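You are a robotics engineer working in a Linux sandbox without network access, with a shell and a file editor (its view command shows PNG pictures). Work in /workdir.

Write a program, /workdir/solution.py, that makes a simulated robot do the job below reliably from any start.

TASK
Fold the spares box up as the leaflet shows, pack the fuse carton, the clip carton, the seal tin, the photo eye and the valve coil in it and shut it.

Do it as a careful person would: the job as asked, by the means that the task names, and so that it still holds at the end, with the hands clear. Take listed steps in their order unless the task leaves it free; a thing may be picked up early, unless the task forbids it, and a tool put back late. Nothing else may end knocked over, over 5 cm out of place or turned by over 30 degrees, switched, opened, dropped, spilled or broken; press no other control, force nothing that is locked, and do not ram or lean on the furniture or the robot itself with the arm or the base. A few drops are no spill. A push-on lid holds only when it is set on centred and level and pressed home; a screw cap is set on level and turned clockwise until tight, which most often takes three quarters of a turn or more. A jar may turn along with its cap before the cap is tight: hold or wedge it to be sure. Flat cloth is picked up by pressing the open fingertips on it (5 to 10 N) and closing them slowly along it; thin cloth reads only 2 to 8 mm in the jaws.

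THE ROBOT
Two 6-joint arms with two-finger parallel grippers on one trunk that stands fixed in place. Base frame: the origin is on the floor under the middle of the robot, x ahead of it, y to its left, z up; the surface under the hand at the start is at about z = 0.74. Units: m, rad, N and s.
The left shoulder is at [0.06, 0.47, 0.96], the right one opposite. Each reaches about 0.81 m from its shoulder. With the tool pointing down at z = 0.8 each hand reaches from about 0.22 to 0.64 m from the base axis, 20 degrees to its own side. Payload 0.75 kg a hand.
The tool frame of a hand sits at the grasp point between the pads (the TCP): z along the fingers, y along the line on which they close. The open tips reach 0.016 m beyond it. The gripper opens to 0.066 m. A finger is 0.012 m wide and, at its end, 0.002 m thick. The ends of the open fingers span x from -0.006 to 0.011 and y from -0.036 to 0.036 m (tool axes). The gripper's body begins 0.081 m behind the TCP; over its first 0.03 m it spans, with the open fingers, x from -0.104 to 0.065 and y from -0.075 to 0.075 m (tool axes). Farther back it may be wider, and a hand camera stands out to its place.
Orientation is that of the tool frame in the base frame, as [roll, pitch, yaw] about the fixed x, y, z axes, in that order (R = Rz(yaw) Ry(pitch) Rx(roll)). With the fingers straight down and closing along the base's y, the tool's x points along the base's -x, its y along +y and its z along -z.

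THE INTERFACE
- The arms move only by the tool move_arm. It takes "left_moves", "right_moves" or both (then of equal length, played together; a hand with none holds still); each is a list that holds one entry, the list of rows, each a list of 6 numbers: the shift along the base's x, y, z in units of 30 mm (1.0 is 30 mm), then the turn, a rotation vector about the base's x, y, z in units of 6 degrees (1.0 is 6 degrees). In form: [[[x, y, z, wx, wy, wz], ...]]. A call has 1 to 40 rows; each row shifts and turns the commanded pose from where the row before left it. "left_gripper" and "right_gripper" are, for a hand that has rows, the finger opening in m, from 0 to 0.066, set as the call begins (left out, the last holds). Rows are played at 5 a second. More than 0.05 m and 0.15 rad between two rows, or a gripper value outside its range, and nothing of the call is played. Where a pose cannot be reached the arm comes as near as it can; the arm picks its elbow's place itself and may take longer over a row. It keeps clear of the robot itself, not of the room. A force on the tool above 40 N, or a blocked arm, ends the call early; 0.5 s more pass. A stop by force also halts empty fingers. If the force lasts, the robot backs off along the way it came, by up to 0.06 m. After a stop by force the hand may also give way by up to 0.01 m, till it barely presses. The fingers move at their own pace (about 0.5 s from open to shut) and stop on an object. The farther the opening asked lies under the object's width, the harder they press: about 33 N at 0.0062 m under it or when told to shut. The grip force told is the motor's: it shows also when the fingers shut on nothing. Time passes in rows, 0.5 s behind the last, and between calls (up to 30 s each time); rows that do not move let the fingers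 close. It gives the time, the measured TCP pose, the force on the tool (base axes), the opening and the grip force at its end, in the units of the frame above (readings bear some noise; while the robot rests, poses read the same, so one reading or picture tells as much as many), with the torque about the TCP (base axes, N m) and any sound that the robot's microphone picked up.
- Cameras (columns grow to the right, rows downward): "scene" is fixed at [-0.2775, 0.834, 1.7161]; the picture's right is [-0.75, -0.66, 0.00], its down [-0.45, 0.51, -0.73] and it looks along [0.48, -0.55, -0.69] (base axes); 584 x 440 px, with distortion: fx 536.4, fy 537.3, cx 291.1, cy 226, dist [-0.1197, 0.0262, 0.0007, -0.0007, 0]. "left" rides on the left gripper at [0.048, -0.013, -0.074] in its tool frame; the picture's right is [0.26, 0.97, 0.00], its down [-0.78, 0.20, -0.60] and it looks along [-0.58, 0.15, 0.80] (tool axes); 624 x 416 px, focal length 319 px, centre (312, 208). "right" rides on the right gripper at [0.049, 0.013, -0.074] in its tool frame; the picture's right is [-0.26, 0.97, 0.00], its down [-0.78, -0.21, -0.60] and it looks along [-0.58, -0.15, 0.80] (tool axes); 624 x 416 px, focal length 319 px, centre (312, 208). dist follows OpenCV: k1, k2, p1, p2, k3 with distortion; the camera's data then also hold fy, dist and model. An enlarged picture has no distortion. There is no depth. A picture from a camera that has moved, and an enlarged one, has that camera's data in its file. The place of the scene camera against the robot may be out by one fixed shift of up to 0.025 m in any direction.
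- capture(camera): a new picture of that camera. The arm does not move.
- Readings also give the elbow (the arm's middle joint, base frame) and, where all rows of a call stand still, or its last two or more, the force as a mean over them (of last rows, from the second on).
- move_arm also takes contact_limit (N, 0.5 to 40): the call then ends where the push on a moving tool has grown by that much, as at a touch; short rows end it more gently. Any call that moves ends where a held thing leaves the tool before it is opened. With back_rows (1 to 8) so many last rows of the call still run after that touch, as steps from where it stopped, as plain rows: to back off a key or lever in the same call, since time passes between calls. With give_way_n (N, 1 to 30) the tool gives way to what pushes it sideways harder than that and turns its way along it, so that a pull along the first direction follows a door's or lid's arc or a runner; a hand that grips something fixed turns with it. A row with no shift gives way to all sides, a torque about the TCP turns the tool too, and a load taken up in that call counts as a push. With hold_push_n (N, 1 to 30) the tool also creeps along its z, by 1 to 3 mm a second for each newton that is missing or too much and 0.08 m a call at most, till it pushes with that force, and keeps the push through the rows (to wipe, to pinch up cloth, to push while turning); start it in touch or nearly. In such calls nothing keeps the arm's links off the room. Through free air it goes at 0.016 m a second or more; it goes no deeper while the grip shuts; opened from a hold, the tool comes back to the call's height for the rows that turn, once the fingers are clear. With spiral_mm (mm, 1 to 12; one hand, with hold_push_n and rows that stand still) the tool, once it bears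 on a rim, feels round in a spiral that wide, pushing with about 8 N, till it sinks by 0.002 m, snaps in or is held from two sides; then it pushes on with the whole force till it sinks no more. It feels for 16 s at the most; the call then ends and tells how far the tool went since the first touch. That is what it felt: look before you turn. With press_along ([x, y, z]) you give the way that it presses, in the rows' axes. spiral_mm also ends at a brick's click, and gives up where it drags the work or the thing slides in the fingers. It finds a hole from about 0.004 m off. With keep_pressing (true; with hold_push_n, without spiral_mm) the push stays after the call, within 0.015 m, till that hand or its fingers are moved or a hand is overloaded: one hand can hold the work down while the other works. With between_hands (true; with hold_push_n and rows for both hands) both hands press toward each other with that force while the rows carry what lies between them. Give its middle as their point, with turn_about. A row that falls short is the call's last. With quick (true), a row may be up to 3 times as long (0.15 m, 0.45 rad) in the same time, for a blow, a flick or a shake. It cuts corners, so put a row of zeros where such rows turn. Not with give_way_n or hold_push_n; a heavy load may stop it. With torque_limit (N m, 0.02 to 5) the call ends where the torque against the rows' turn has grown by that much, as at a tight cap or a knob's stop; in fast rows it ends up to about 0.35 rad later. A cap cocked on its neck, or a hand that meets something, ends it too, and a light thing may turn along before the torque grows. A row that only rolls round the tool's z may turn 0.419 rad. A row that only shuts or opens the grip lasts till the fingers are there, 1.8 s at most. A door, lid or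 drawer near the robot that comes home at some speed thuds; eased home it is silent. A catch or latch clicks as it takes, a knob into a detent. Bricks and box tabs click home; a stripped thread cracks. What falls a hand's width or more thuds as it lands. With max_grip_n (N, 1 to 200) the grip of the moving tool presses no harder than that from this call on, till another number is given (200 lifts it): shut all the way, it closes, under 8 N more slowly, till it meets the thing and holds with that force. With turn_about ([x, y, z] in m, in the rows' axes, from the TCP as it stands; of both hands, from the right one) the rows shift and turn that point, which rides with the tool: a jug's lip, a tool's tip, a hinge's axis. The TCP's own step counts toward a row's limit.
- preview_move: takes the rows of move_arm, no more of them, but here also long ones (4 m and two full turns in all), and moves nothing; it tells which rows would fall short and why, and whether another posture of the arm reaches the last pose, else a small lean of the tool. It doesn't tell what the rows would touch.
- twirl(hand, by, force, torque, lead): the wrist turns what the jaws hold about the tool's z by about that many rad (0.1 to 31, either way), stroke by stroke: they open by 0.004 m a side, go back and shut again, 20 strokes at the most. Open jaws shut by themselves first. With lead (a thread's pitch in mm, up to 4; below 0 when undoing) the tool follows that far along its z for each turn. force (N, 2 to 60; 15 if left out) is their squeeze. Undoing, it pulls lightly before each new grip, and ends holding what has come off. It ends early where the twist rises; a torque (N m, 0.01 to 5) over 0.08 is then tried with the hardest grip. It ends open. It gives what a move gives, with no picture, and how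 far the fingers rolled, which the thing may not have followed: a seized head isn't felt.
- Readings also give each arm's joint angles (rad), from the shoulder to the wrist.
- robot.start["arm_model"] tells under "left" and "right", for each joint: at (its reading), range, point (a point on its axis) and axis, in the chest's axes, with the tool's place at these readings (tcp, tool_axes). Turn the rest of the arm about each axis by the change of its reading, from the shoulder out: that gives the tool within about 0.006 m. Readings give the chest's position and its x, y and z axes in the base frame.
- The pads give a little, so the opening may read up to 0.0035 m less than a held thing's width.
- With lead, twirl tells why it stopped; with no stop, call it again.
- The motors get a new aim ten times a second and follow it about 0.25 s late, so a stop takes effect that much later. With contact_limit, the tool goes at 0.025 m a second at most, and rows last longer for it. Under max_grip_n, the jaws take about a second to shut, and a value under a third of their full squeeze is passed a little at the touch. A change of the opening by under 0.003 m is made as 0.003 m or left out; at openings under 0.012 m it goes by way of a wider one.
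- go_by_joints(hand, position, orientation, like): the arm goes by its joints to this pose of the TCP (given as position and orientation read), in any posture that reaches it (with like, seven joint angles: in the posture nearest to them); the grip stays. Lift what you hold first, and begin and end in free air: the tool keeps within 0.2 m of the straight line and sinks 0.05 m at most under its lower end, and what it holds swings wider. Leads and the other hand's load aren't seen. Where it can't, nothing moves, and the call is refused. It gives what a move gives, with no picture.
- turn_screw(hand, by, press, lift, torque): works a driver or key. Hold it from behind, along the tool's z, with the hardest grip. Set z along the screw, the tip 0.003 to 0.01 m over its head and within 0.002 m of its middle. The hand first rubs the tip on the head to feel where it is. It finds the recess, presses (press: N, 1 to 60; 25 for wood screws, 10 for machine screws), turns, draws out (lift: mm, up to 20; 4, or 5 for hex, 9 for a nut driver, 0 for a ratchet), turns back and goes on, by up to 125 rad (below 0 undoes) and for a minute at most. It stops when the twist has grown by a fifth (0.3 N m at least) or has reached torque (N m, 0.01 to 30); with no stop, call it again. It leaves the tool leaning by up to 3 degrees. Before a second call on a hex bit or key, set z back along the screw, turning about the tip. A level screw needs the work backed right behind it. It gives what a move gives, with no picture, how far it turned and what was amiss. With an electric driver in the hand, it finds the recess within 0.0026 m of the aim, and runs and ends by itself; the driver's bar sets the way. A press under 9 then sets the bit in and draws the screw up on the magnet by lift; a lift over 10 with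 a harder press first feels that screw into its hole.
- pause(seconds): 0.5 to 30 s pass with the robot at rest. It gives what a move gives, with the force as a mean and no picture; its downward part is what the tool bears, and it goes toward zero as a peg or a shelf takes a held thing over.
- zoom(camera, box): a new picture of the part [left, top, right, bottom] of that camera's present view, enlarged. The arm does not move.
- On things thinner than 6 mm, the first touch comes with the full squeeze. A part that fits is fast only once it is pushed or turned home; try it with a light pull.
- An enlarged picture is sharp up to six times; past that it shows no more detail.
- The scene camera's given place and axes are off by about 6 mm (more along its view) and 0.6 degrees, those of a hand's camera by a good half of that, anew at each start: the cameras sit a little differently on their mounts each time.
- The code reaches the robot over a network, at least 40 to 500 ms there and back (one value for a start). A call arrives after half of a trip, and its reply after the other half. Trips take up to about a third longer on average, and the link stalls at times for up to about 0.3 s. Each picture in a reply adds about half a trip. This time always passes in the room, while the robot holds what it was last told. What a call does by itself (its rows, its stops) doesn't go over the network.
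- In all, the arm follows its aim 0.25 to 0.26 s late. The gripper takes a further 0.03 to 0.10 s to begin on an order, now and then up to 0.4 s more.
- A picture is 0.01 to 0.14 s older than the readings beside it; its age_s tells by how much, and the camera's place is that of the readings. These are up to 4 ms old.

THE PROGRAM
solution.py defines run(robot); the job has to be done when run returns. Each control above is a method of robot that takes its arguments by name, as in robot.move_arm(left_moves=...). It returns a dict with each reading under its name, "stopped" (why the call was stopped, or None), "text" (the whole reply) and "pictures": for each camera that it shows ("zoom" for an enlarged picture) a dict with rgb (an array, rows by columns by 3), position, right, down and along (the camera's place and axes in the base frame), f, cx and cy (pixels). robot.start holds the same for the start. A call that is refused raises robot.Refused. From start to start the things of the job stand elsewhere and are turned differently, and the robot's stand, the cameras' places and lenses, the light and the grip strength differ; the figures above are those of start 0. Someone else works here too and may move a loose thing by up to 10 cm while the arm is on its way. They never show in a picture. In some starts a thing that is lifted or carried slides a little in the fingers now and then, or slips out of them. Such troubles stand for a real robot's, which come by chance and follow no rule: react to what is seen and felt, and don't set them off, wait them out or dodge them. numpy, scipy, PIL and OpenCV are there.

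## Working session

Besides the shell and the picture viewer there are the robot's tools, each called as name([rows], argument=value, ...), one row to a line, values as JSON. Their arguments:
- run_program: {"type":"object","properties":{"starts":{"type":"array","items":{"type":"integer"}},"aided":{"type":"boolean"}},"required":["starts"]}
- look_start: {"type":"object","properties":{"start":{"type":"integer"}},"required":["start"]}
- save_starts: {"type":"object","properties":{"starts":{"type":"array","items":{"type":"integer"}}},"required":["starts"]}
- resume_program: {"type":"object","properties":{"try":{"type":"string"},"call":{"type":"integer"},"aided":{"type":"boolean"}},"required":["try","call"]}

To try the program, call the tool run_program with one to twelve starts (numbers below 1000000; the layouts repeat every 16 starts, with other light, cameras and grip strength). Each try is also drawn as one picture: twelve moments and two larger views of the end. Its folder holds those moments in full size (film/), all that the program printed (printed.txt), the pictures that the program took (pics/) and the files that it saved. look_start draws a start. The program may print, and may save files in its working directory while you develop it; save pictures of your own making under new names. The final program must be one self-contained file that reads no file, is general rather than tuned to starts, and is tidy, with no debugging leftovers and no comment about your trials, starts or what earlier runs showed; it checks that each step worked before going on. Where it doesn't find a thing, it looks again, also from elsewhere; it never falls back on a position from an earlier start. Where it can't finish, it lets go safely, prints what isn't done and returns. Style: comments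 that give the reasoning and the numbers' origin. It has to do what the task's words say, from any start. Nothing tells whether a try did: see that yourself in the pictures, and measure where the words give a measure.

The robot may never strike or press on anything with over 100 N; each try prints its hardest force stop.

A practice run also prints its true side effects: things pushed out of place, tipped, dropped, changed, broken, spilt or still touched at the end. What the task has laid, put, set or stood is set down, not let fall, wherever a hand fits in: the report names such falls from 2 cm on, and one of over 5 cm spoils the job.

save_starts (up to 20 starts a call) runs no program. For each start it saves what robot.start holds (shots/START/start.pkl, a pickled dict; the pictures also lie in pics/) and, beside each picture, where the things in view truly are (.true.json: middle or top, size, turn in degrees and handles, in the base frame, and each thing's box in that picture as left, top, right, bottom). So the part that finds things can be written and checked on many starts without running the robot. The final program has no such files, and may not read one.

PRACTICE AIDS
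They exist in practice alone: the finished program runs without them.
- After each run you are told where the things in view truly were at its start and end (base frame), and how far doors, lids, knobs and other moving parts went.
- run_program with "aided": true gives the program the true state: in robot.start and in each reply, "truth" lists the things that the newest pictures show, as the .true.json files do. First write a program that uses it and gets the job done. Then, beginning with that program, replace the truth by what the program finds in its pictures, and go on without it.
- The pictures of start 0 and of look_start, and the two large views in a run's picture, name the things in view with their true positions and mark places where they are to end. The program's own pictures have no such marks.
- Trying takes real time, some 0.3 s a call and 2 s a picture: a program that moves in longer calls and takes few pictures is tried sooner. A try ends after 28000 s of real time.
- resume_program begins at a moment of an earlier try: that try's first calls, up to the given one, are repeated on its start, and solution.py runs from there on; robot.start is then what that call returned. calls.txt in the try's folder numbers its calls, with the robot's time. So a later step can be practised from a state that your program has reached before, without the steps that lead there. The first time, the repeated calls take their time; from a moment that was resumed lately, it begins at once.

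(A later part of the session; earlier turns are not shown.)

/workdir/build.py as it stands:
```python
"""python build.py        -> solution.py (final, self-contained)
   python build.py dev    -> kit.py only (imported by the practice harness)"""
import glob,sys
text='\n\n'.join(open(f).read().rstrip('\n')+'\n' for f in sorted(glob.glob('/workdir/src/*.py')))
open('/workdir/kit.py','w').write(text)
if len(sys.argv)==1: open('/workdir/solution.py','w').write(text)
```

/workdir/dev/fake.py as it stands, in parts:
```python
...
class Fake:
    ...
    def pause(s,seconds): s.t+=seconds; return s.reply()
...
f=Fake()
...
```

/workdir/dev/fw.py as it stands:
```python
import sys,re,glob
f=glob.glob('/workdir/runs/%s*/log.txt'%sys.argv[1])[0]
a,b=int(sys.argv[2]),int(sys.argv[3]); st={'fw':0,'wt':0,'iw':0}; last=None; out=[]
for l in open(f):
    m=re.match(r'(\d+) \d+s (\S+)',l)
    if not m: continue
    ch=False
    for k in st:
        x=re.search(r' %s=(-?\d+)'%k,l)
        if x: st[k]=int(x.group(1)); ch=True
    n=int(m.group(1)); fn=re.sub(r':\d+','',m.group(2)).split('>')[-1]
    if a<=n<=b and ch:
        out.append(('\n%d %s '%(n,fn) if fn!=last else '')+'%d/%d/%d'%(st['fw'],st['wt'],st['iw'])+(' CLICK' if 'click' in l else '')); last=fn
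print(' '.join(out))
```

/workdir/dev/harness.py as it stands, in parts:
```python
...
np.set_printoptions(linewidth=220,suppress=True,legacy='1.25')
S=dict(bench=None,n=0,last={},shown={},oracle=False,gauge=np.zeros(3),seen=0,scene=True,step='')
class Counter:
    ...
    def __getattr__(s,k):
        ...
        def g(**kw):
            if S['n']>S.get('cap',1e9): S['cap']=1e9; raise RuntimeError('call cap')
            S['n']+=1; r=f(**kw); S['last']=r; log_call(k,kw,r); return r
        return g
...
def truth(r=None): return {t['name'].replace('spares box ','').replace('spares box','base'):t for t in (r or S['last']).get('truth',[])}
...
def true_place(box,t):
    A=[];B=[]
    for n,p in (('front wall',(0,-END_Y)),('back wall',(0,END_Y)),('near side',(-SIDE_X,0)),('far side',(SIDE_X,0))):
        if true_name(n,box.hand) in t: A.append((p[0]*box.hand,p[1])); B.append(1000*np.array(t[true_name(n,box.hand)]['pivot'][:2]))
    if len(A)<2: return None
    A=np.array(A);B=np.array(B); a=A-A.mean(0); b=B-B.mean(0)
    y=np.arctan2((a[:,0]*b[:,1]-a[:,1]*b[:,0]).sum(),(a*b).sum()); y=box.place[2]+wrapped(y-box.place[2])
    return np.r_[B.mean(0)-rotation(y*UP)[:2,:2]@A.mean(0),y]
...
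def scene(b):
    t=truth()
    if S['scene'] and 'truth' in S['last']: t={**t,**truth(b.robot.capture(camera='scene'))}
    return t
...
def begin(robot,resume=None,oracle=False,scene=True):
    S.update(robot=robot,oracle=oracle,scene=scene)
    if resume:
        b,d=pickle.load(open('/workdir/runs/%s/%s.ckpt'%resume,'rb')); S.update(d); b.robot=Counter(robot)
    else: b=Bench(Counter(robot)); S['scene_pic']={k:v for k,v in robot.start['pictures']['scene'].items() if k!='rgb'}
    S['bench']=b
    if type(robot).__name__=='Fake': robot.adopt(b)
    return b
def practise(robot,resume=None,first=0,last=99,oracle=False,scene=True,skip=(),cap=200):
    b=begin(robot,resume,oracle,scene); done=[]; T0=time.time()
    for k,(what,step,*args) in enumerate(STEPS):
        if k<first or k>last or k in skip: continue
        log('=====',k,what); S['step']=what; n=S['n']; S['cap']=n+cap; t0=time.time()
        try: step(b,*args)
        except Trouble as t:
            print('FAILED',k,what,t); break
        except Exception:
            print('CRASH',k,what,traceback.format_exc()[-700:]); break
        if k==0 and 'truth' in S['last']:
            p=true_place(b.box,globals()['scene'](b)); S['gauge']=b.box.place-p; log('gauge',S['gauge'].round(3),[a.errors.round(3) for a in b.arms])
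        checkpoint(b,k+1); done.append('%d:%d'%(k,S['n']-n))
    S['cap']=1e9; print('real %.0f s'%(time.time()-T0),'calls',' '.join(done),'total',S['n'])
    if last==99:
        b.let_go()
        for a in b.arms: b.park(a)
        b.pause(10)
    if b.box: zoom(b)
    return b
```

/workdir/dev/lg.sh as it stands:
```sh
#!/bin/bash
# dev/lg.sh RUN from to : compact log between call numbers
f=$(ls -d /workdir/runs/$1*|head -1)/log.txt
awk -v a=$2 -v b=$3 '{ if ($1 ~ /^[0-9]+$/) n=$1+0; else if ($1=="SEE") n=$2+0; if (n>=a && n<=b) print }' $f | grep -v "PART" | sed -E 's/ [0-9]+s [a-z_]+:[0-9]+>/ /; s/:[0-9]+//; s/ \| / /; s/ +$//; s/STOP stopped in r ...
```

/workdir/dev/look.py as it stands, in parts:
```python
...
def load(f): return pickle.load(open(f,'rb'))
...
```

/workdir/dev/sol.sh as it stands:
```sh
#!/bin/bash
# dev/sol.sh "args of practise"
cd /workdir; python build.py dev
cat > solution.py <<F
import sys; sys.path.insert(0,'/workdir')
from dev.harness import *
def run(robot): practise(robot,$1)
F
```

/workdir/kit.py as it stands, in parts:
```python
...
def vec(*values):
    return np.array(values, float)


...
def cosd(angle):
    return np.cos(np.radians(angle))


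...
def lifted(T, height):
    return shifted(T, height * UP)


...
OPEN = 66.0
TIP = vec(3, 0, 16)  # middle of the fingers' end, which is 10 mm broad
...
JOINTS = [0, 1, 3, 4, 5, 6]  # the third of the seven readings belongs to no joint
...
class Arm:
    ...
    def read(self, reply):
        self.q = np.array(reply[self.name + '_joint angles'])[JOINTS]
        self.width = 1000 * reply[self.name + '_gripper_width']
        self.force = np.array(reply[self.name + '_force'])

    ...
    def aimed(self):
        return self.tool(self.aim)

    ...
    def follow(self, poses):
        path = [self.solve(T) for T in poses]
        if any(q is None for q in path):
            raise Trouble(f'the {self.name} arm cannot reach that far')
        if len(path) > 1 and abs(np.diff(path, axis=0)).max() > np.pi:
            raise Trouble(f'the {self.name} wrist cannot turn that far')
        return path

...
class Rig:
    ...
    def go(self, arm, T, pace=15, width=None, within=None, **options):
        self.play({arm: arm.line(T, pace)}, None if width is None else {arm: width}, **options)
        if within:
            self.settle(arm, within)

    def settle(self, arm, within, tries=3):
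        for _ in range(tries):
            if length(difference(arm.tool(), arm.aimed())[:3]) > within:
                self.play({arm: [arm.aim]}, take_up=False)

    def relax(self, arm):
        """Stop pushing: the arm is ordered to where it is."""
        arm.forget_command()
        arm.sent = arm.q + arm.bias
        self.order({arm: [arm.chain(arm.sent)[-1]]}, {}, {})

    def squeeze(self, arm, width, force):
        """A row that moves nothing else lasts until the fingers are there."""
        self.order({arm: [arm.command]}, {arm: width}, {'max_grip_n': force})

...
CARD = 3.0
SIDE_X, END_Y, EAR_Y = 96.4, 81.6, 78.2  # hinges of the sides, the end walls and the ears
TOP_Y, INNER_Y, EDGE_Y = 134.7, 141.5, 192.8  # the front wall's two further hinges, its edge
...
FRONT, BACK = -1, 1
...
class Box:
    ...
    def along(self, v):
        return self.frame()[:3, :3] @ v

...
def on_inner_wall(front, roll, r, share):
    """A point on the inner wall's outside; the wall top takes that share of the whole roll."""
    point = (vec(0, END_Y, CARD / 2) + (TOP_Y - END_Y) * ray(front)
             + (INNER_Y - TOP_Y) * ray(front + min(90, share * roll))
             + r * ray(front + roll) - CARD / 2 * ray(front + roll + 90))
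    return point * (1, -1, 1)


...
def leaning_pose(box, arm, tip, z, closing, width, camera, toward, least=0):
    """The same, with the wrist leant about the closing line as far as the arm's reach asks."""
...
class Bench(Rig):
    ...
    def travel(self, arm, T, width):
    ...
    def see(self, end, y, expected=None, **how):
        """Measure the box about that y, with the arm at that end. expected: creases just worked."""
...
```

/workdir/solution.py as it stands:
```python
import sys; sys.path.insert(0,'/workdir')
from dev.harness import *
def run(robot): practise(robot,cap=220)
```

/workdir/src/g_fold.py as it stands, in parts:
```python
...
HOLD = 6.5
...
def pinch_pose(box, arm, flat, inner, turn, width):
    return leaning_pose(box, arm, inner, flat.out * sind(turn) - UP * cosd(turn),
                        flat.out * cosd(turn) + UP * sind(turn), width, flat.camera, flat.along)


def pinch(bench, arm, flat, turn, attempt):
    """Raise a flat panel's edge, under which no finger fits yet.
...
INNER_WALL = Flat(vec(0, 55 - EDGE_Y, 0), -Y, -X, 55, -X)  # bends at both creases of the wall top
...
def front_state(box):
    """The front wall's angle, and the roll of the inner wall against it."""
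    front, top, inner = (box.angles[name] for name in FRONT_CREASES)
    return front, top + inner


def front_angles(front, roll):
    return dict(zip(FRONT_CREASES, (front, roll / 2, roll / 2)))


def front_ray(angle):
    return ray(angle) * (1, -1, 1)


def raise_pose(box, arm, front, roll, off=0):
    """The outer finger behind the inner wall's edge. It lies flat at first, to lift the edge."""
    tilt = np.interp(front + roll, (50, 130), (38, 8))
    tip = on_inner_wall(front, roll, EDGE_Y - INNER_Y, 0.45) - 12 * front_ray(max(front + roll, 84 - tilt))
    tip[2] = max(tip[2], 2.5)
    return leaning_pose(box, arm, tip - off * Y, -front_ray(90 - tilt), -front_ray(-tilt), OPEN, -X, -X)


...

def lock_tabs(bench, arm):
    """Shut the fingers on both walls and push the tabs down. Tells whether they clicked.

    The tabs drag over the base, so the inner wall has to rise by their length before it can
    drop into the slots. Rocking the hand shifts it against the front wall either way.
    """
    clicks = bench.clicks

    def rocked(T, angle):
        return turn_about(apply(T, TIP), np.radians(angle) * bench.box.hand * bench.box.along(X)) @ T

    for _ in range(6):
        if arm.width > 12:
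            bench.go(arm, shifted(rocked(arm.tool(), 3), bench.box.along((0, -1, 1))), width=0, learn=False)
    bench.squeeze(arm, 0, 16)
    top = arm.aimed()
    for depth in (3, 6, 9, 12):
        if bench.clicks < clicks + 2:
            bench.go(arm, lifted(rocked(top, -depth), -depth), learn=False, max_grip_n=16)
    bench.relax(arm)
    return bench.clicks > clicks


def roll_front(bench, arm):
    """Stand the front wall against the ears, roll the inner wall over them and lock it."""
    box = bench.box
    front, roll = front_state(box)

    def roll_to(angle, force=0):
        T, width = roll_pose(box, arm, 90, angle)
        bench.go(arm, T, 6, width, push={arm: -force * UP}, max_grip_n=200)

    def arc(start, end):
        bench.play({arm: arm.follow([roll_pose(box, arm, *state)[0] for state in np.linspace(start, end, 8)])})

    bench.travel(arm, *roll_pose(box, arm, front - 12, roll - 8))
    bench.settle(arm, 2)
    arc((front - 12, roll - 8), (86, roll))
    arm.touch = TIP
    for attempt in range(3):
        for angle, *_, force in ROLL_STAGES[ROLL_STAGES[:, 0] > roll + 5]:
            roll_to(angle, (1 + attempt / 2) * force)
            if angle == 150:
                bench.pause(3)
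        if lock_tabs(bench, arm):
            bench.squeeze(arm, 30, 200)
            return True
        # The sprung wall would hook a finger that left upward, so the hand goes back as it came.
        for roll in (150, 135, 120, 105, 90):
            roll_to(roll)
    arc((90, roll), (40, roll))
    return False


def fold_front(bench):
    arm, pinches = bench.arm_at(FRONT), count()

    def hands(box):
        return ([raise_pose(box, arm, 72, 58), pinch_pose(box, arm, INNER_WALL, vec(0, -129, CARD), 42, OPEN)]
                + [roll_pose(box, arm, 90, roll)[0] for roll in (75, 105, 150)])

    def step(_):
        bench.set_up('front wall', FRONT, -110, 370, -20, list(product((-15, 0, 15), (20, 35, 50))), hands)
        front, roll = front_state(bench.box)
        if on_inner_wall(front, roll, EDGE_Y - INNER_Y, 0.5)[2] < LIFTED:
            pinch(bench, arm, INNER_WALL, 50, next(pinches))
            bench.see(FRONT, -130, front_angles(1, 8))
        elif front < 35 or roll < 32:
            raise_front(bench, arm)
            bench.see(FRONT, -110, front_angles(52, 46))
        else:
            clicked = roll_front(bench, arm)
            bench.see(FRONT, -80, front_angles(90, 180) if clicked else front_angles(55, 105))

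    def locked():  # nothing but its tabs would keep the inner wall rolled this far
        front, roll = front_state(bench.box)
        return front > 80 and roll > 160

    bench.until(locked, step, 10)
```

```bash
cd /workdir && python - <<'E'
import re
p='src/g_fold.py'; s=open(p).read()
a=s.index('def raise_pose(');b=s.index('def lock_tabs(')
s=s[:a]+'''# The front wall's angle and the roll on the way up. Ears stand up to 3 mm too high, and the
# wall top would shove them in. So the front wall leans back while the inner wall comes down on them.
RAISE_STAGES = [(15, 27), (35, 32), (55, 33), (75, 34), (90, 38), (90, 52), (90, 66), (87, 80), (85, 95),
                (86, 110), (89, 122), (90, 132)]
RAISE_OPENING = 45


def raise_pose(box, arm, front, roll, off=0):
    """The outer finger behind the inner wall. It lies flat at first, to lift the edge.

    Of two creases so close together, the one that gave first would take all the bending. Only a
    push close to them, 20 mm off, loads the farther one so much more that it is the one to give.
    """
    slope = front + roll
    tilt = np.interp(slope, (50, 130), (38, 8))
    edge = on_inner_wall(front, roll, EDGE_Y - INNER_Y, np.interp(roll, (35, 100), (0.3, 0.72)))
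    tip = edge - np.interp(slope, (60, 120, 220), (12, 33, 28)) * front_ray(max(slope, 84 - tilt))
    tip[2] = max(tip[2], 2.5)
    return leaning_pose(box, arm, tip - off * Y, -front_ray(90 - tilt), -front_ray(-tilt), RAISE_OPENING, -X, -X)


# Stages of rolling the inner wall over: the roll, the front wall's angle, the hand's tilt and
# the play left to the finger outside.
ROLL_STAGES = np.array([(60, 84, 47, 2), (75, 84, 36, 2), (90, 84, 23, 1), (105, 86, 12, 1), (120, 89, 2, 0),
                        (135, 90, -4, 0), (150, 90, -7, 0), (162, 90, -10, 1)])


def roll_pose(box, arm, front, roll):
    """One fingertip on the inner wall, the other outside the front wall. Also gives the opening."""
    tilt, play = (np.interp(roll, ROLL_STAGES[:, 0], column) for column in ROLL_STAGES.T[2:])
    width = (on_inner_wall(90, roll, 39, 0.7)[1] + END_Y + CARD / 2 + play) / cosd(tilt)
    tilt = min(50, tilt + 90 - front)
    closing = front_ray(180 - tilt)
    outer = on_inner_wall(front, roll, 39, 0.7) - width * closing
    return leaning_pose(box, arm, outer, -front_ray(90 - tilt), closing, width, -X, -X), width


def raise_front(bench, arm):
    """Crease the front wall and the wall top, in one arc."""
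    box = bench.box
    start = np.maximum(front_state(box), 0)
    way = [start] + [state for state in RAISE_STAGES if sum(state) > sum(start) + 10]

    def force(front, roll):
        """Square to the inner wall, at last straight down; the wedge under the edge takes 2 N more."""
        size = np.interp(roll, (34, 45), (2.5, 10)) if front > 80 else 2.5
        return box.along(size * front_ray(min(front + roll + 80, 265)) + 2 * Y * max(0, 1 - front / 40))

    bench.travel(arm, lifted(raise_pose(box, arm, *start, 18), 5), RAISE_OPENING)
    bench.settle(arm, 2)
    bench.go(arm, raise_pose(box, arm, *start), within=2)
    arm.touch = TIP - RAISE_OPENING / 2 * np.sign(arm.aimed()[:3, 1] @ box.along(Y)) * Y
    for a, b in zip(way, way[1:]):
        states = np.linspace(a, b, 5)[1:]
        bench.play({arm: arm.follow([raise_pose(box, arm, *state) for state in states])},
                   push={arm: [force(*state) for state in states]})
    bench.pause(HOLD)
    back = np.r_[np.linspace(way[-1], (85, 80), 5), np.linspace((85, 80), (42, 65), 5)[1:]]
    bench.play({arm: arm.follow([raise_pose(box, arm, *state) for state in back])}, learn=False,
               push={arm: np.outer((0.7, 0.4, 0.2, 0), force(*way[-1]))})


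'''+s[b:]
a=s.index('def roll_front(');b=s.index('def fold_front(')
s=s[:a]+'''def roll_front(bench, arm):
    """Stand the front wall against the ears, roll the inner wall over them and lock it."""
    box = bench.box
    front, roll = front_state(box)

    def roll_through(stages):
        for angle, stand, *_ in stages:
            T, width = roll_pose(box, arm, stand, angle)
            bench.go(arm, T, 6, width, push={arm: np.zeros(3)}, max_grip_n=200)

    def arc(start, end):
        bench.play({arm: arm.follow([roll_pose(box, arm, *state)[0] for state in np.linspace(start, end, 8)])})

    bench.travel(arm, *roll_pose(box, arm, front - 12, roll - 8))
    bench.settle(arm, 2)
    arc((front - 12, roll - 8), (82, roll))
    for _ in range(3):
        roll_through(ROLL_STAGES[ROLL_STAGES[:, 0] > roll + 5])
        if lock_tabs(bench, arm):
            bench.squeeze(arm, 30, 200)
            return True
        # The sprung wall would hook a finger that left upward, so the hand goes back as it came.
        roll = 90
        roll_through(ROLL_STAGES[ROLL_STAGES[:, 0] >= roll][-2::-1])
    arc((84, roll), (40, roll))
    return False


'''+s[b:]
s=s.replace("return ([raise_pose(box, arm, 72, 58), pinch_pose(box, arm, INNER_WALL, vec(0, -129, CARD), 42, OPEN)]\n                + [roll_pose(box, arm, 90, roll)[0] for roll in (75, 105, 150)])",
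"return ([raise_pose(box, arm, 90, 110), pinch_pose(box, arm, INNER_WALL, vec(0, -129, CARD), 42, OPEN)]\n                + [roll_pose(box, arm, 90, roll)[0] for roll in (75, 105, 150)])")
s=s.replace("pinch(bench, arm, INNER_WALL, 50, next(pinches))","pinch(bench, arm, INNER_WALL, 45, next(pinches))")
s=s.replace("elif front < 35 or roll < 32:","elif front < 35 or roll < 58:").replace("front_angles(52, 46))","front_angles(52, 75))")
open(p,'w').write(s)
p='dev/harness.py'; s=open(p).read()
s=s.replace("""    if resume:
        b,d=""","""    if isinstance(resume,list):
        def off(c):
            b,d=pickle.load(open('/workdir/runs/%s/%s.ckpt'%c,'rb')); return sum(abs(a.q-np.array(robot.start[a.name+'_joint angles'])[JOINTS]).sum() for a in b.arms)
        resume=min(resume,key=off); print('resume',resume,round(off(resume),3))
    if resume:
        b,d=""")
s=s.replace("""p=true_place(b.box,globals()['scene'](b)); S['gauge']=b.box.place-p; log""","""p=true_place(b.box,{**S['every'],**globals()['scene'](b)}); S['gauge']=np.zeros(3) if p is None else b.box.place-p; log""")
s=s.replace("S['n']+=1; r=f(**kw); S['last']=r;","S['n']+=1; r=f(**kw); S['last']=r; S['every'].update(truth(r));")
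s=s.replace("S=dict(bench=None,","S=dict(every={},bench=None,")
s=s.replace("""    t=truth()
    if S['scene']""","""    t={**S['every'],**truth()}
    if S['scene']""")
open(p,'w').write(s)
E
dev/sol.sh "resume=[('066_start0','c394'),('066_start8','8'),('066_start13','c523')],first=8,last=8,scene=False,cap=120"; ls runs/066_start8/*.ckpt | tr '\n' ' '; cat dev/fake.py | head -60
```

```text
runs/066_start8/1.ckpt runs/066_start8/2.ckpt runs/066_start8/3.ckpt runs/066_start8/4.ckpt runs/066_start8/5.ckpt runs/066_start8/6.ckpt runs/066_start8/7.ckpt runs/066_start8/8.ckpt runs/066_start8/c163.ckpt runs/066_start8/c180.ckpt runs/066_start8/c190.ckpt runs/066_start8/c213.ckpt runs/066_start8/c223.ckpt runs/066_start8/c229.ckpt runs/066_start8/c239.ckpt runs/066_start8/c249.ckpt runs/066_start8/c255.ckpt runs/066_start8/c280.ckpt runs/066_start8/c289.ckpt runs/066_start8/c305.ckpt runs/066_start8/c316.ckpt runs/066_start8/c331.ckpt runs/066_start8/c344.ckpt runs/066_start8/c355.ckpt runs/066_start8/c367.ckpt runs/066_start8/c382.ckpt runs/066_start8/c392.ckpt runs/066_start8/c421.ckpt runs/066_start8/c446.ckpt runs/066_start8/c519.ckpt runs/066_start8/c525.ckpt runs/066_start8/c595.ckpt """kinematic dry run: python dev/fake.py START [first last]"""
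import sys,os,json,glob,shutil; sys.path.insert(0,'/workdir'); N=int(sys.argv[1])
d='/tmp/fake%d'%N; shutil.rmtree(d,ignore_errors=True); os.makedirs(d); os.chdir(d)
from dev.harness import *
import dev.harness as H
class Fake:
    Refused=ValueError
    def __init__(s):
        s.start=pickle.load(open(f'/workdir/shots/{N}/start.pkl','rb')); s.t=0; s.said=set()
        p=json.load(open('/workdir/dev/start_poses.json'))[N]; s.place=vec(p[0]*1000,p[1]*1000,p[2])
        s.parts={t['name']:t for f in glob.glob(f'/workdir/shots/{N}/pics/*.true.json') for t in json.load(open(f))['things']}
    def adopt(s,b): s.b=b; s.w={a.name:a.width for a in b.arms}
    def part(s,view,part):
        t=s.parts[part.name]; s.__dict__.setdefault('lies',{}); lie=s.b.lies.get(part) or s.lies.get(part) or Lie(on_table(*(1000*np.array(t['centre'][:2])),np.radians(t['yaw'])),part.size)
        s.lies[part]=lie; s.lies.update(s.b.lies); c=apply(inverse(view.camera),lie.pose[:3,3]); u=view.project(c)
        if c[2]>0 and 30<u[0]<590 and 20<u[1]<400 and (u[1]<100 or 215<u[0]<400): s.near=lie; return lie
    def reply(s):
        r={'stopped':None,'text':'','clock':round(s.t,1),'pictures':s.start['pictures']}
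        if sys._getframe(1).f_code.co_name=='move_arm' and any(f.name=='roll_front' for f in traceback.extract_stack()): r['heard']='click'
        for a in s.b.arms:
            r[a.name+'_joint angles']=np.insert(a.aim,2,0); r[a.name+'_gripper_width']=s.w[a.name]/1000; r[a.name+'_force']=[0,0,0]
        return r
    def warn(s,what,v):
        st=[f.name for f in traceback.extract_stack() if f.filename.endswith('kit.py') and f.name not in('send','play','go','squeeze','until','step','<lambda>','settle')]
        key=(S['step'],what,st[-1])
        if key not in s.said: s.said.add(key); print('  !!',S['n'],S['step'],'>'.join(st[-2:]),what,np.round(v,1))
    def move_arm(s,**k):
        for a in s.b.arms:
            if a.name+'_gripper' in k:
                w=1000*k[a.name+'_gripper']; f=k.get('max_grip_n',200)
                if any(f.name=='pinch' for f in traceback.extract_stack()): w+=12*(f<20)
                elif f==GRIP_FORCE and w==0: w=min(s.b.lies.values(),key=lambda l:length(l.pose[:3,3]-a.aimed()[:3,3])).size[1]-1
                s.w[a.name]=w
            if a.name+'_moves' in k: n=len(k[a.name+'_moves'][0])
        s.t+=0.2*n+0.6; return s.reply()
    def pause(s,seconds): s.t+=seconds; return s.reply()
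    def capture(s,**k): return s.reply()
    zoom=capture
f=Fake()
_play=Rig.play
def play(b,paths,grip=None,*a,**k):
    rows=max(map(len,paths.values())); st=[x.name for x in traceback.extract_stack()]; free=any(n in st for n in('travel','withdraw','move_part'))
    for i in range(rows):
        T={m:m.tool(paths[m][min(i,len(paths[m])-1)]) if m in paths else m.aimed() for m in b.arms}; w={m:(grip or {}).get(m,m.width) for m in b.arms}
        g=clearance(T[b.left],w[b.left],hand_points(T[b.right],w[b.right]))
        if g<0: f.warn('hands',g)
        for m in paths:
            P=hand_points(T[m],w[m]); e=m.ease(T[m]); q=paths[m][min(i,len(paths[m])-1)]
            if e<-4: f.warn('ease '+m.name,[e,m.span(T[m]),*np.degrees(q[3:])])
            if P[P[:,2]<100,0].min(initial=999)<170: f.warn('platform',P[:,0].min())
            if P[:256,2].min()<5 or P[:,2].min()<-2: f.warn('table',P[:,2].min())
            if (P[:,0]-0.4*P[:,2]).max()>555 and abs(T[m][1,3])<330: f.warn('leaflet?',(P[:,0]-0.4*P[:,2]).max())
            if free and b.box and i>2:
                C=b.box.cloud(); g=clearance(T[m],w[m],C[C[:,2]>4])
                if g<1: f.warn('box',g)
    return _play(b,paths,grip,*a,**k)
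Rig.play=play
_pp=Bench.pinning_pose
def pp(b,arm,box,spots,hands,panel,folds):
    T=_pp(b,arm,box,spots,hands,panel,folds); C=np.vstack([np.zeros((0,3))]+[hand_points(h,OPEN) for h in hands])
```

```bash
cd /workdir && sed -n 60,100p dev/fake.py; (timeout 500 python dev/fake.py 0 | tail -12 | cut -c1-200)
```

```text
    T=_pp(b,arm,box,spots,hands,panel,folds); C=np.vstack([np.zeros((0,3))]+[hand_points(h,OPEN) for h in hands])
    if 'v' in sys.argv[-1]: print('   pin',S['step'],apply(inverse(box.frame()),apply(T,TIP)).round(),'tilt %.0f ease %.0f gap %.0f'%(np.degrees(np.arccos(-T[2,2])),arm.ease(T),clearance(T,0,C)))
    return T
Bench.pinning_pose=pp
kit.search_box=lambda view,box,yaws:[min([f.place,f.place+(0,0,np.pi)],key=lambda p:abs(wrapped(p[2]-np.mean(yaws))))]
kit.shows_table=lambda view,p:True
t=time.time(); practise(f,None,0,int(sys.argv[2]) if len(sys.argv)>2 else 99); print('sim %.0f s, cpu %.1f s'%(f.t,time.time()-t)); os.system('grep TROUBLE log.txt | head -5')
  !! 109 clear the work area move_part>pick_up leaflet? 558.3
  !! 112 clear the work area put_aside>move_part leaflet? 570.4
  !! 404 crease the far wing fold_flat>pinch hands -2.7
real 12 s calls 0:60 1:62 2:46 3:37 4:20 5:11 6:20 7:11 8:66 9:50 10:37 11:37 12:11 13:23 14:24 15:23 16:21 17:24 18:38 19:8 total 629
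sim 1250 s, cpu 11.9 s
```

resume_program(try="066_start0", call=394, aided=true)

```text
start 0: the program crashed; ended at 754 s after 0 calls; force stops 0; side effects: kit carton is still touched; picture: runs/067_start0/film.png
truly, at the start (base frame, m): spares box middle [0.369, 0.076, 0.741], turned -27.0 degrees; fuse carton middle [0.448, -0.277, 0.75], turned 168.0 degrees; spares box inside top [0.37, 0.077, 0.743], turned -27.0 degrees; clip carton middle [0.494, 0.445, 0.75], turned -136.0 degrees; seal tin middle [0.476, -0.349, 0.749], turned 14.0 degrees; photo eye middle [0.54, -0.206, 0.75], turned -29.0 degrees; valve coil middle [0.296, 0.437, 0.751], turned -29.0 degrees; spares box back wall middle [0.418, 0.172, 0.741], turned to -0.0 degrees (shut 90.0, open 0.0); spares box left back ear middle [0.308, 0.228, 0.741], turned to 0.0 degrees (shut 90.0, open 0.0); spares box lid middle [0.465, 0.264, 0.741], turned to 0.0 degrees (shut 90.0, open 0.0); spares box left side middle [0.259, 0.132, 0.741], turned to 0.0 degrees (shut 90.0, open 0.0); spares box left lid wing middle [0.367, 0.318, 0.741], turned to 0.0 degrees (shut 90.0, open 0.0); spares box right back ear middle [0.527, 0.116, 0.741], turned to 0.0 degrees (shut 90.0, open 0.0); spares box inner wall middle [0.292, -0.073, 0.741], turned to -0.0 degrees (shut 90.0, open 0.0); spares box wall top middle [0.306, -0.047, 0.741], turned to -0.0 degrees (shut 90.0, open 0.0); spares box front wall middle [0.319, -0.02, 0.741], turned to -0.0 degrees (shut 90.0, open 0.0)
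truly, at the end (base frame, m): spares box middle [0.385, -0.017, 0.741], turned -6.0 degrees; fuse carton middle [0.366, -0.367, 0.75], turned -180.0 degrees; spares box inside top [0.385, -0.015, 0.743], turned -6.0 degrees; clip carton middle [0.494, 0.445, 0.75], turned -136.0 degrees; seal tin middle [0.476, -0.349, 0.749], turned 14.0 degrees; photo eye middle [0.44, -0.427, 0.75], turned -179.0 degrees; valve coil middle [0.296, 0.437, 0.751], turned -29.0 degrees; spares box back wall middle [0.397, 0.091, 0.742], turned to 0.0 degrees (shut 90.0, open 0.0); spares box left back ear middle [0.325, 0.069, 0.769], turned to 88.4 degrees (shut 90.0, open 0.0); spares box right back ear middle [0.462, 0.056, 0.769], turned to 85.3 degrees (shut 90.0, open 0.0); spares box left side middle [0.288, -0.006, 0.768], turned to 87.2 degrees (shut 90.0, open 0.0); spares box right side middle [0.482, -0.027, 0.768], turned to 87.3 degrees (shut 90.0, open 0.0); spares box left front ear middle [0.308, -0.087, 0.769], turned to 88.9 degrees (shut 90.0, open 0.0); spares box right front ear middle [0.444, -0.102, 0.769], turned to 90.1 degrees (shut 90.0, open 0.0); spares box lid middle [0.408, 0.193, 0.742], turned to -0.0 degrees (shut 90.0, open 0.0); spares box front wall middle [0.373, -0.124, 0.741], turned to -0.0 degrees (shut 90.0, open 0.0)
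truly, parts that move: spares box back wall turns from 90 (shut) to 0 (open) degrees: -0 at the start, -0.6 to -0 on the way, 0 at the end; spares box left back ear turns from 90 (shut) to 0 (open) degrees: 0 at the start, -45.6 to 151.7 on the way, 88.4 at the end; spares box lid turns from 90 (shut) to 0 (open) degrees: 0 at the start, -0.1 to 0 on the way, -0 at the end; spares box left side turns from 90 (shut) to 0 (open) degrees: 0 at the start, 0 to 151.2 on the way, 87.2 at the end; spares box left lid wing turns from 90 (shut) to 0 (open) degrees: 0 at the start, 0 to 0.1 on the way, 0.1 at the end; spares box right back ear turns from 90 (shut) to 0 (open) degrees: 0 at the start, -27.4 to 152.7 on the way, 85.3 at the end; spares box inner wall turns from 90 (shut) to 0 (open) degrees: -0 at the start, -0 to 45.1 on the way, 20.7 at the end; spares box wall top turns from 90 (shut) to 0 (open) degrees: -0 at the start, -0 to 14.7 on the way, 0.1 at the end
Traceback (most recent call last):
  File "solution.py", line 3, in run
    def run(robot): practise(robot,resume=[('066_start0','c394'),('066_start8','8'),('066_start13','c523')],first=8,last=8,scene=False,cap=120)
                    ~~~~~~~~^^^^^^^^^^^^^^^^^^^^^^^^^^^^^^^^^^^^^^^^^^^^^^^^^^^^^^^^^^^^^^^^^^^^^^^^^^^^^^^^^^^^^^^^^^^^^^^^^^^^^^^^^^^^^^^^^^^
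  File "/workdir/dev/harness.py", line 115, in practise
    b=begin(robot,resume,oracle,scene); done=[]; T0=time.time()
  File "/workdir/dev/harness.py", line 107, in begin
    resume=min(resume,key=off); print('resume',resume,round(off(resume),3))
  File "/workdir/dev/harness.py", line 106, in off
    b,d=pickle.load(open('/workdir/runs/%s/%s.ckpt'%c,'rb')); return sum(abs(a.q-np.array(robot.start[a.name+'_joint angles'])[JOINTS]).sum() for a in b.arms)
                    ~~~~^^^^^^^^^^^^^^^^^^^^^^^^^^^^^^^^^^^
FileNotFoundError: [Errno 2] No such file or directory: '/workdir/runs/066_start0/c394.ckpt'
```

```bash
cd /workdir && for s in 0 8 13; do ls runs/066_start$s/ | grep '^c[345]..\.ckpt' | tr '\n' ' '; echo; done; dev/sol.sh "resume=[('066_start0','c395'),('066_start8','c421'),('066_start13','c524')],first=8,last=8,scene=False,cap=120"
```

```text
c303.ckpt c318.ckpt c330.ckpt c345.ckpt c359.ckpt c368.ckpt c395.ckpt c421.ckpt c494.ckpt c567.ckpt c573.ckpt c579.ckpt 
c305.ckpt c316.ckpt c331.ckpt c344.ckpt c355.ckpt c367.ckpt c382.ckpt c392.ckpt c421.ckpt c446.ckpt c519.ckpt c525.ckpt c595.ckpt 
c308.ckpt c326.ckpt c337.ckpt c362.ckpt c371.ckpt c382.ckpt c398.ckpt c412.ckpt c427.ckpt c444.ckpt c457.ckpt c471.ckpt c485.ckpt c496.ckpt c524.ckpt c550.ckpt c576.ckpt c591.ckpt 
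```

resume_program(try="066_start0", call=395, aided=true)

```text
start 0: the program ran to its end; ended at 951 s after 122 calls; force stops 1, the hardest at 40 N; side effects: kit carton is still touched; kit carton front is still touched; kit carton inner is still touched; picture: runs/068_start0/film.png
truly, at the start (base frame, m): spares box middle [0.369, 0.076, 0.741], turned -27.0 degrees; fuse carton middle [0.448, -0.277, 0.75], turned 168.0 degrees; spares box inside top [0.37, 0.077, 0.743], turned -27.0 degrees; clip carton middle [0.494, 0.445, 0.75], turned -136.0 degrees; seal tin middle [0.476, -0.349, 0.749], turned 14.0 degrees; photo eye middle [0.54, -0.206, 0.75], turned -29.0 degrees; valve coil middle [0.296, 0.437, 0.751], turned -29.0 degrees; spares box back wall middle [0.418, 0.172, 0.741], turned to -0.0 degrees (shut 90.0, open 0.0); spares box left back ear middle [0.308, 0.228, 0.741], turned to 0.0 degrees (shut 90.0, open 0.0); spares box lid middle [0.465, 0.264, 0.741], turned to 0.0 degrees (shut 90.0, open 0.0); spares box left side middle [0.259, 0.132, 0.741], turned to 0.0 degrees (shut 90.0, open 0.0); spares box left lid wing middle [0.367, 0.318, 0.741], turned to 0.0 degrees (shut 90.0, open 0.0); spares box right back ear middle [0.527, 0.116, 0.741], turned to 0.0 degrees (shut 90.0, open 0.0); spares box inner wall middle [0.292, -0.073, 0.741], turned to -0.0 degrees (shut 90.0, open 0.0); spares box wall top middle [0.306, -0.047, 0.741], turned to -0.0 degrees (shut 90.0, open 0.0); spares box front wall middle [0.319, -0.02, 0.741], turned to -0.0 degrees (shut 90.0, open 0.0)
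truly, at the end (base frame, m): spares box middle [0.398, -0.007, 0.741], turned -3.0 degrees; fuse carton middle [0.366, -0.367, 0.75], turned -180.0 degrees; spares box inside top [0.398, -0.006, 0.743], turned -3.0 degrees; clip carton middle [0.494, 0.445, 0.75], turned -136.0 degrees; seal tin middle [0.476, -0.349, 0.749], turned 14.0 degrees; photo eye middle [0.44, -0.427, 0.75], turned -179.0 degrees; valve coil middle [0.296, 0.437, 0.751], turned -29.0 degrees; spares box inner wall middle [0.394, -0.073, 0.795], turned to 78.7 degrees (shut 90.0, open 0.0); spares box wall top middle [0.392, -0.1, 0.796], turned to 33.8 degrees (shut 90.0, open 0.0); spares box front wall middle [0.393, -0.095, 0.767], turned to 76.5 degrees (shut 90.0, open 0.0); spares box back wall middle [0.404, 0.101, 0.741], turned to 0.0 degrees (shut 90.0, open 0.0); spares box left front ear middle [0.326, -0.082, 0.768], turned to 89.6 degrees (shut 90.0, open 0.0); spares box left back ear middle [0.335, 0.076, 0.768], turned to 88.4 degrees (shut 90.0, open 0.0); spares box right back ear middle [0.471, 0.069, 0.769], turned to 85.3 degrees (shut 90.0, open 0.0); spares box right front ear middle [0.461, -0.09, 0.769], turned to 88.2 degrees (shut 90.0, open 0.0); spares box left side middle [0.301, -0.002, 0.768], turned to 89.2 degrees (shut 90.0, open 0.0)
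truly, parts that move: spares box back wall turns from 90 (shut) to 0 (open) degrees: -0 at the start, -0 to 2.7 on the way, 0 at the end; spares box left back ear turns from 90 (shut) to 0 (open) degrees: 0 at the start, 0 to 88.4 on the way, 88.4 at the end; spares box lid turns from 90 (shut) to 0 (open) degrees: 0 at the start, 0 to 0 on the way, -0 at the end; spares box left side turns from 90 (shut) to 0 (open) degrees: 0 at the start, 0 to 92 on the way, 89.2 at the end; spares box left lid wing turns from 90 (shut) to 0 (open) degrees: 0 at the start, 0 to 0 on the way, 0 at the end; spares box right back ear turns from 90 (shut) to 0 (open) degrees: 0 at the start, 0 to 85.3 on the way, 85.3 at the end; spares box inner wall turns from 90 (shut) to 0 (open) degrees: -0 at the start, -0 to 133.8 on the way, 78.7 at the end; spares box wall top turns from 90 (shut) to 0 (open) degrees: -0 at the start, -0 to 60.1 on the way, 33.8 at the end
resume ('066_start0', 'c395') 0.006
CRASH 8 raise and lock the front wall ~~~^^^^^^^^^^^^^^^^^^^^^^^^^^^^^^^^^^^^^^^^^^^^^^^^^^^^^^^^^^^^^^^^^^^^^^^^^^^^^^
  File "/workdir/kit.py", line 427, in play
    stopped = self.order(orders, grip or {}, options)
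  File "/workdir/kit.py", line 410, in order
    stopped = self.send(poses, grip, options)
  File "/workdir/kit.py", line 399, in send
    stopped = self.note(self.robot.move_arm(**moves, **widths, **options))['stopped']
                        ~~~~~~~~~~~~~~~~~~~^^^^^^^^^^^^^^^^^^^^^^^^^^^^^^
  File "/workdir/dev/harness.py", line 12, in g
    if S['n']>S.get('cap',1e9): S['cap']=1e9; raise RuntimeError('call cap')
                                              ^^^^^^^^^^^^^^^^^^^^^^^^^^^^^^
RuntimeError: call cap

real 316 s calls  total 516
```

```bash
cd /workdir && dev/lg.sh 068_start0 395 440 170; python dev/fw.py 068_start0 440 520
```

```text
396 travel r [-4,-172,36,-5,-208,10] e10.6 w44/0 F[-3,-2,3]
397 raise_front r [1,-164,43,1,-199,16] e1.4 w44/0 F[-3,-2,3]
398 raise_front r [-1,-147,36,-1,-183,9] e1.5 w44/0 F[-4,-3,2]
399 raise_front r [-2,-132,70,-2,-167,42] e3.8 w45/1 F[0,0,-6] fw=13 wt=6 iw=29
400 raise_front r [-2,-108,90,-2,-146,66] e4.7 w45/1 F[-4,-3,-1] fw=26 wt=10 iw=38
401 raise_front r [-2,-76,96,-1,-117,78] e3.3 w45/1 F[-4,-6,4] fw=39 wt=14 iw=53 B=(385,-16,741,-6,0)
402 raise_front r [-2,-48,90,-1,-91,77] e4.3 w45/1 F[-3,-7,3] fw=51 iw=68
403 raise_front r [-3,-23,79,-2,-67,72] e6.3 w45/0 F[-3,-7,4] fw=66 iw=78
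404 raise_front r [-13,-14,73,-11,-58,66] e16.1 w44/0 F[-2,-6,4] fw=69 wt=12 iw=89
405 raise_front r [-12,-13,65,-11,-57,59] e16.3 w44/0 F[-3,-6,4] iw=98
406 raise_front r [-13,-12,60,-11,-56,54] e17.6 w44/0 F[4,4,8] fw=71 iw=105 ns=88 nfe=88 ffe=89
407 raise_front r [-13,-11,57,-11,-55,51] e15.2 w44/0 F[1,3,11] fw=72 wt=11 iw=109 ns=90
408 raise_front r [-12,-9,55,-10,-53,48] e12.3 w44/0 F[-5,-4,16] fw=76 wt=10 iw=111 ns=91 nfe=92 ffe=92
409 raise_front r [-12,-7,50,-11,-51,43] e13.0 w44/0 F[-5,-4,19] fw=80 wt=9 iw=114 ns=92 nfe=95 ffe=95
410 raise_front r [-13,-6,48,-11,-49,41] e13.9 w44/0 F[0,2,21] fw=82 iw=117
411 raise_front pause fw=87 wt=8 iw=124 nfe=94
412 raise_front r [-2,-76,75,-1,-119,62] e4.6 w44/0 F[6,4,-3] fw=38 wt=2 iw=78 ns=89 nfe=89 ffe=88 B=(384,-17,741,-6,0)
413 travel r [8,-143,131,4,-185,116] e1.8 w44/0 F[6,4,-2] fw=39 iw=72
414 travel r [-20,-195,224,44,-186,215] e6.0 w66/0 F[-4,-4,-1]
  SEE 416 ok [381.2 -19.8  -6.5] err [-0.4 -0.4  0.2] front wall 35(39) wall top 31(2) inner wall 47(72) near front ear 86(89) far front ear 85(88)
417 travel r [-5,-140,66,-6,-179,22] e10.6 w58/0 F[-4,-2,2]
418 roll_front r [1,-132,70,1,-169,26] e2.4 w58/0 F[-3,-2,4]
419 roll_front r [1,-131,68,1,-169,23] e1.0 w58/0 F[-3,-1,3]
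420 arc r [1,-49,73,0,-93,34] e2.6 w58/0 F[0,-1,-2] fw=74 wt=3 iw=88
421 roll_through r [1,-41,64,1,-86,39] e2.0 w52/0 F[-4,-4,2] fw=83 wt=4 iw=92 ffe=89
422 roll_through r [-1,-40,49,-1,-85,36] e2.1 w48/0 F[-3,-4,2] fw=84 wt=5 iw=106
423 roll_through r [-1,-41,39,-1,-84,36] e1.7 w43/1 F[-3,-6,3] fw=88 wt=7 iw=115 nfe=90
424 roll_through r [-1,-45,30,-1,-82,32] e2.3 w37/0 F[-4,-6,4] fw=90 wt=8 iw=126 ffe=90
425 roll_through r [1,-54,26,1,-82,30] e4.6 w28/4 F[-6,-8,11] wt=13 iw=134 B=(385,-16,741,-6,0)
426 roll_through r [1,-60,21,1,-83,25] e3.6 w24/5 F[-4,-6,13] wt=27 iw=130
427 lock_tabs r [1,-68,24,1,-81,25] e2.1 w14/26 F[2,0,8] fw=91 wt=43 iw=127
428 lock_tabs r [1,-72,22,1,-80,23] e2.8 w8/33 F[5,5,4] wt=55 iw=124 ns=90
429 lock_tabs r [1,-72,22,1,-81,23] e3.0 w8/18 F[2,1,-1] fw=90 wt=58 iw=121
430 lock_tabs r [1,-71,22,1,-80,23] e0.5 w9/17 F[-5,-8,12] wt=59 iw=120
431 lock_tabs r [1,-72,21,1,-83,23] e3.0 w10/18 F[-6,-9,17] wt=60
432 lock_tabs r [1,-72,20,1,-84,22] e5.3 w12/17 F[-8,-12,20] B=(385,-15,741,-6,0)
433 lock_tabs r [1,-71,19,1,-85,22] e7.7 w14/18 F[-10,-15,24]
434 relax r [1,-71,20,1,-85,24] e1.1 w14/18 F[-1,-2,14]
435 roll_through r [-5,-55,10,-5,-84,14] e12.7 w29/1 F[6,8,-4] fw=89 wt=46 iw=112 ns=89
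436 roll_through r [-5,-45,18,-5,-83,21] e11.2 w38/6 F[6,11,-9] fw=86 wt=36 iw=106 bw=1 ffe=89 B=(385,-16,743,-6,1)
437 roll_through r [-2,-43,33,-1,-89,31] e6.3 w46/18 F[5,6,-7] fw=74 wt=15 iw=101 bw=3 ffe=88 B=(386,-16,745,-6,3)
438 roll_through r [3,-43,52,3,-92,38] e4.9 w51/15 F[5,3,-6] fw=72 wt=16 iw=83 bw=0 B=(385,-15,742,-6,0)
439 roll_through r [6,-42,69,5,-88,44] e7.8 w52/1 F[5,2,-4] fw=80 wt=26 iw=77 ffe=89 B=(386,-15,741,-6,0)
440 roll_through r [5,-41,56,5,-87,42] e6.7 w48/1 F[-4,-7,2] fw=81 wt=30

440 roll_through 81/30/77 84/36/88 89/40/97 89/45/109 90/47/116 
445 lock_tabs 91/57/122 90/59/121 90/60/120 90/60/119 
452 roll_through 89/47/111 87/43/100 83/39/89 73/36/81 69/34/77 74/34/79 82/37/90 86/40/100 89/46/112 90/48/118 
462 lock_tabs 91/57/122 90/59/121 90/60/120 90/60/119 
469 roll_through 89/48/113 87/44/101 84/40/90 72/36/81 68/34/77 
474 arc 52/34/77 80/34/81 
483 roll_through 89/2/110 86/17/94 84/4/108 90/38/126 
487 lock_tabs 91/56/123 91/58/122 91/58/121 91/59/120 
494 roll_through 89/43/114 86/35/106 77/15/102 73/13/88 82/25/77 81/27/77 87/35/88 86/39/99 89/43/110 90/45/119 
504 lock_tabs 91/56/123 90/58/121 90/60/120 
511 roll_through 89/46/110 87/43/99 83/39/89 75/36/82 71/34/77 76/34/78
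```

```bash
cd /workdir && python - <<'E'
p='src/g_fold.py'; s=open(p).read()
a=s.index("# The front wall's angle and the roll on the way up");b=s.index('# Stages of rolling the inner wall over')
s=s[:a]+'''PUSH_OPENING = 50


def push_pose(box, arm, front, roll, r, off=0):
    """The outer fingertip behind the inner wall, r from its hinge. At first it lies flat, as a wedge."""
    slope, depth = front + roll, EDGE_Y - INNER_Y
    tilt = np.interp(slope, (50, 130), (38, 8))
    edge = on_inner_wall(front, roll, depth, np.interp(roll, (35, 100), (0.3, 0.72)))
    tip = edge - (depth - r) * front_ray(max(slope, 84 - tilt))
    tip[2] = max(tip[2], 2.5)
    return leaning_pose(box, arm, tip - off * Y, -front_ray(90 - tilt), -front_ray(-tilt), PUSH_OPENING, -X, -X)


'''+s[b:]
a=s.index('def raise_front(');b=s.index('def lock_tabs(')
s=s[:a]+'''def push_front(bench, arm, r, stages, back):
    """Set the fingertip at r and push through the stages: front wall, roll, r and force.

    A fingertip that slid toward the hinge would buckle the inner crease, so r only grows.
    """
    box = bench.box
    start = (*np.maximum(front_state(box), 0), r, 0)
    way = [start] + [stage for stage in stages if sum(stage[:2]) > sum(start[:2]) + 10]

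    def play(states):
        """The push is square to the wall, at last straight down; the wedge takes 2 N more."""
        forces = [box.along(force * front_ray(min(front + roll + 80, 265)) + 2 * Y * max(0, 1 - front / 40))
                  for front, roll, _, force in states]
        bench.play({arm: arm.follow([push_pose(box, arm, *state[:3]) for state in states])}, push={arm: forces})

    bench.travel(arm, lifted(push_pose(box, arm, *start[:3], 22), 5), PUSH_OPENING)
    bench.settle(arm, 2)
    bench.go(arm, push_pose(box, arm, *start[:3], 2), within=2)
    arm.touch = TIP - PUSH_OPENING / 2 * np.sign(arm.aimed()[:3, 1] @ box.along(Y)) * Y
    for a, b in zip(way, way[1:]):
        play(np.linspace(a, b, 5)[1:])
    bench.pause(HOLD)
    play(np.vstack([np.linspace(a, b, 5)[1:] for a, b in zip([way[-1], *back], back)]))
    bench.relax(arm)


def raise_front(bench, arm):
    roll = front_state(bench.box)[1] + 12  # the two upper creases give that much and spring back
    stages = [(front, roll, 36 + front / 30, 2.5) for front in (15, 35, 55, 75, 90)]
    push_front(bench, arm, 36, stages, [(42, roll - 12, 39, 0)])


def crease_wall_top(bench, arm):
    """Of two creases this close together, the one that gave first would take all the bending.

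    Only a push near them loads the lower one so much more (by a third) that it is the one to
    give. Ears stand up to 3 mm too high and the wall top would shove them in, so the front wall
    leans back while the inner wall comes down on them.
    """
    roll = front_state(bench.box)[1] + 8
    stages = [(72, roll, 16, 2), (90, roll + 5, 17, 4), (90, 55, 18, 10), (90, 68, 19, 10), (87, 82, 20, 10),
              (85, 96, 21, 10), (86, 110, 22, 10), (89, 122, 23, 10), (90, 132, 24, 10)]
    push_front(bench, arm, 16, stages, [(85, 80, 24, 2), (42, 65, 24, 0)])


'''+s[b:]
s=s.replace("raise_pose(box, arm, 90, 110)","push_pose(box, arm, 90, 110, 22)")
s=s.replace("""        elif front < 35 or roll < 58:
            raise_front(bench, arm)
""","""        elif front < 35:
            raise_front(bench, arm)
            bench.see(FRONT, -110, front_angles(52, roll))
        elif roll < 58:
            crease_wall_top(bench, arm)
""")
open(p,'w').write(s)
E
dev/sol.sh "resume=[('066_start0','c395'),('066_start8','c421'),('066_start13','c524')],first=8,last=8,scene=False,cap=65"; (timeout 500 python dev/fake.py 0 8 | tail -5 | cut -c1-200)
```

```text
  !! 109 clear the work area move_part>pick_up leaflet? 558.3
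  !! 112 clear the work area put_aside>move_part leaflet? 570.4
real 8 s calls 0:60 1:62 2:46 3:37 4:20 5:11 6:20 7:11 8:78 total 345
sim 664 s, cpu 8.4 s
```

resume_program(try="066_start0", call=395, aided=true)

```text
start 0: the program ran to its end; ended at 867 s after 55 calls; force stops 0; side effects: kit carton is still touched; picture: runs/069_start0/film.png
truly, at the start (base frame, m): spares box middle [0.369, 0.076, 0.741], turned -27.0 degrees; fuse carton middle [0.448, -0.277, 0.75], turned 168.0 degrees; spares box inside top [0.37, 0.077, 0.743], turned -27.0 degrees; clip carton middle [0.494, 0.445, 0.75], turned -136.0 degrees; seal tin middle [0.476, -0.349, 0.749], turned 14.0 degrees; photo eye middle [0.54, -0.206, 0.75], turned -29.0 degrees; valve coil middle [0.296, 0.437, 0.751], turned -29.0 degrees; spares box back wall middle [0.418, 0.172, 0.741], turned to -0.0 degrees (shut 90.0, open 0.0); spares box left back ear middle [0.308, 0.228, 0.741], turned to 0.0 degrees (shut 90.0, open 0.0); spares box lid middle [0.465, 0.264, 0.741], turned to 0.0 degrees (shut 90.0, open 0.0); spares box left side middle [0.259, 0.132, 0.741], turned to 0.0 degrees (shut 90.0, open 0.0); spares box left lid wing middle [0.367, 0.318, 0.741], turned to 0.0 degrees (shut 90.0, open 0.0); spares box right back ear middle [0.527, 0.116, 0.741], turned to 0.0 degrees (shut 90.0, open 0.0); spares box inner wall middle [0.292, -0.073, 0.741], turned to -0.0 degrees (shut 90.0, open 0.0); spares box wall top middle [0.306, -0.047, 0.741], turned to -0.0 degrees (shut 90.0, open 0.0); spares box front wall middle [0.319, -0.02, 0.741], turned to -0.0 degrees (shut 90.0, open 0.0)
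truly, at the end (base frame, m): spares box middle [0.386, -0.014, 0.741], turned -6.0 degrees; fuse carton middle [0.366, -0.367, 0.75], turned -180.0 degrees; spares box inside top [0.386, -0.013, 0.743], turned -6.0 degrees; clip carton middle [0.494, 0.445, 0.75], turned -136.0 degrees; seal tin middle [0.476, -0.349, 0.749], turned 14.0 degrees; photo eye middle [0.44, -0.427, 0.75], turned -179.0 degrees; valve coil middle [0.296, 0.437, 0.751], turned -29.0 degrees; spares box back wall middle [0.397, 0.093, 0.741], turned to 0.0 degrees (shut 90.0, open 0.0); spares box left back ear middle [0.328, 0.071, 0.768], turned to 88.4 degrees (shut 90.0, open 0.0); spares box right back ear middle [0.461, 0.059, 0.768], turned to 85.3 degrees (shut 90.0, open 0.0); spares box left side middle [0.29, -0.004, 0.768], turned to 90.0 degrees (shut 90.0, open 0.0); spares box right side middle [0.482, -0.024, 0.768], turned to 89.9 degrees (shut 90.0, open 0.0); spares box inner wall middle [0.379, -0.089, 0.77], turned to 99.7 degrees (shut 90.0, open 0.0); spares box front wall middle [0.378, -0.096, 0.768], turned to 89.6 degrees (shut 90.0, open 0.0); spares box wall top middle [0.378, -0.092, 0.795], turned to 79.4 degrees (shut 90.0, open 0.0); spares box lid middle [0.408, 0.196, 0.741], turned to -0.0 degrees (shut 90.0, open 0.0)
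truly, parts that move: spares box back wall turns from 90 (shut) to 0 (open) degrees: -0 at the start, -0 to 0.2 on the way, 0 at the end; spares box left back ear turns from 90 (shut) to 0 (open) degrees: 0 at the start, 0 to 88.4 on the way, 88.4 at the end; spares box lid turns from 90 (shut) to 0 (open) degrees: 0 at the start, 0 to 0 on the way, -0 at the end; spares box left side turns from 90 (shut) to 0 (open) degrees: 0 at the start, 0 to 90 on the way, 90 at the end; spares box left lid wing turns from 90 (shut) to 0 (open) degrees: 0 at the start, 0 to 0 on the way, 0 at the end; spares box right back ear turns from 90 (shut) to 0 (open) degrees: 0 at the start, 0 to 85.3 on the way, 85.3 at the end; spares box inner wall turns from 90 (shut) to 0 (open) degrees: -0 at the start, -0 to 110.5 on the way, 99.7 at the end; spares box wall top turns from 90 (shut) to 0 (open) degrees: -0 at the start, -0 to 97.5 on the way, 79.4 at the end
resume ('066_start0', 'c395') 0.006
real 164 s calls 8:54 total 449
```

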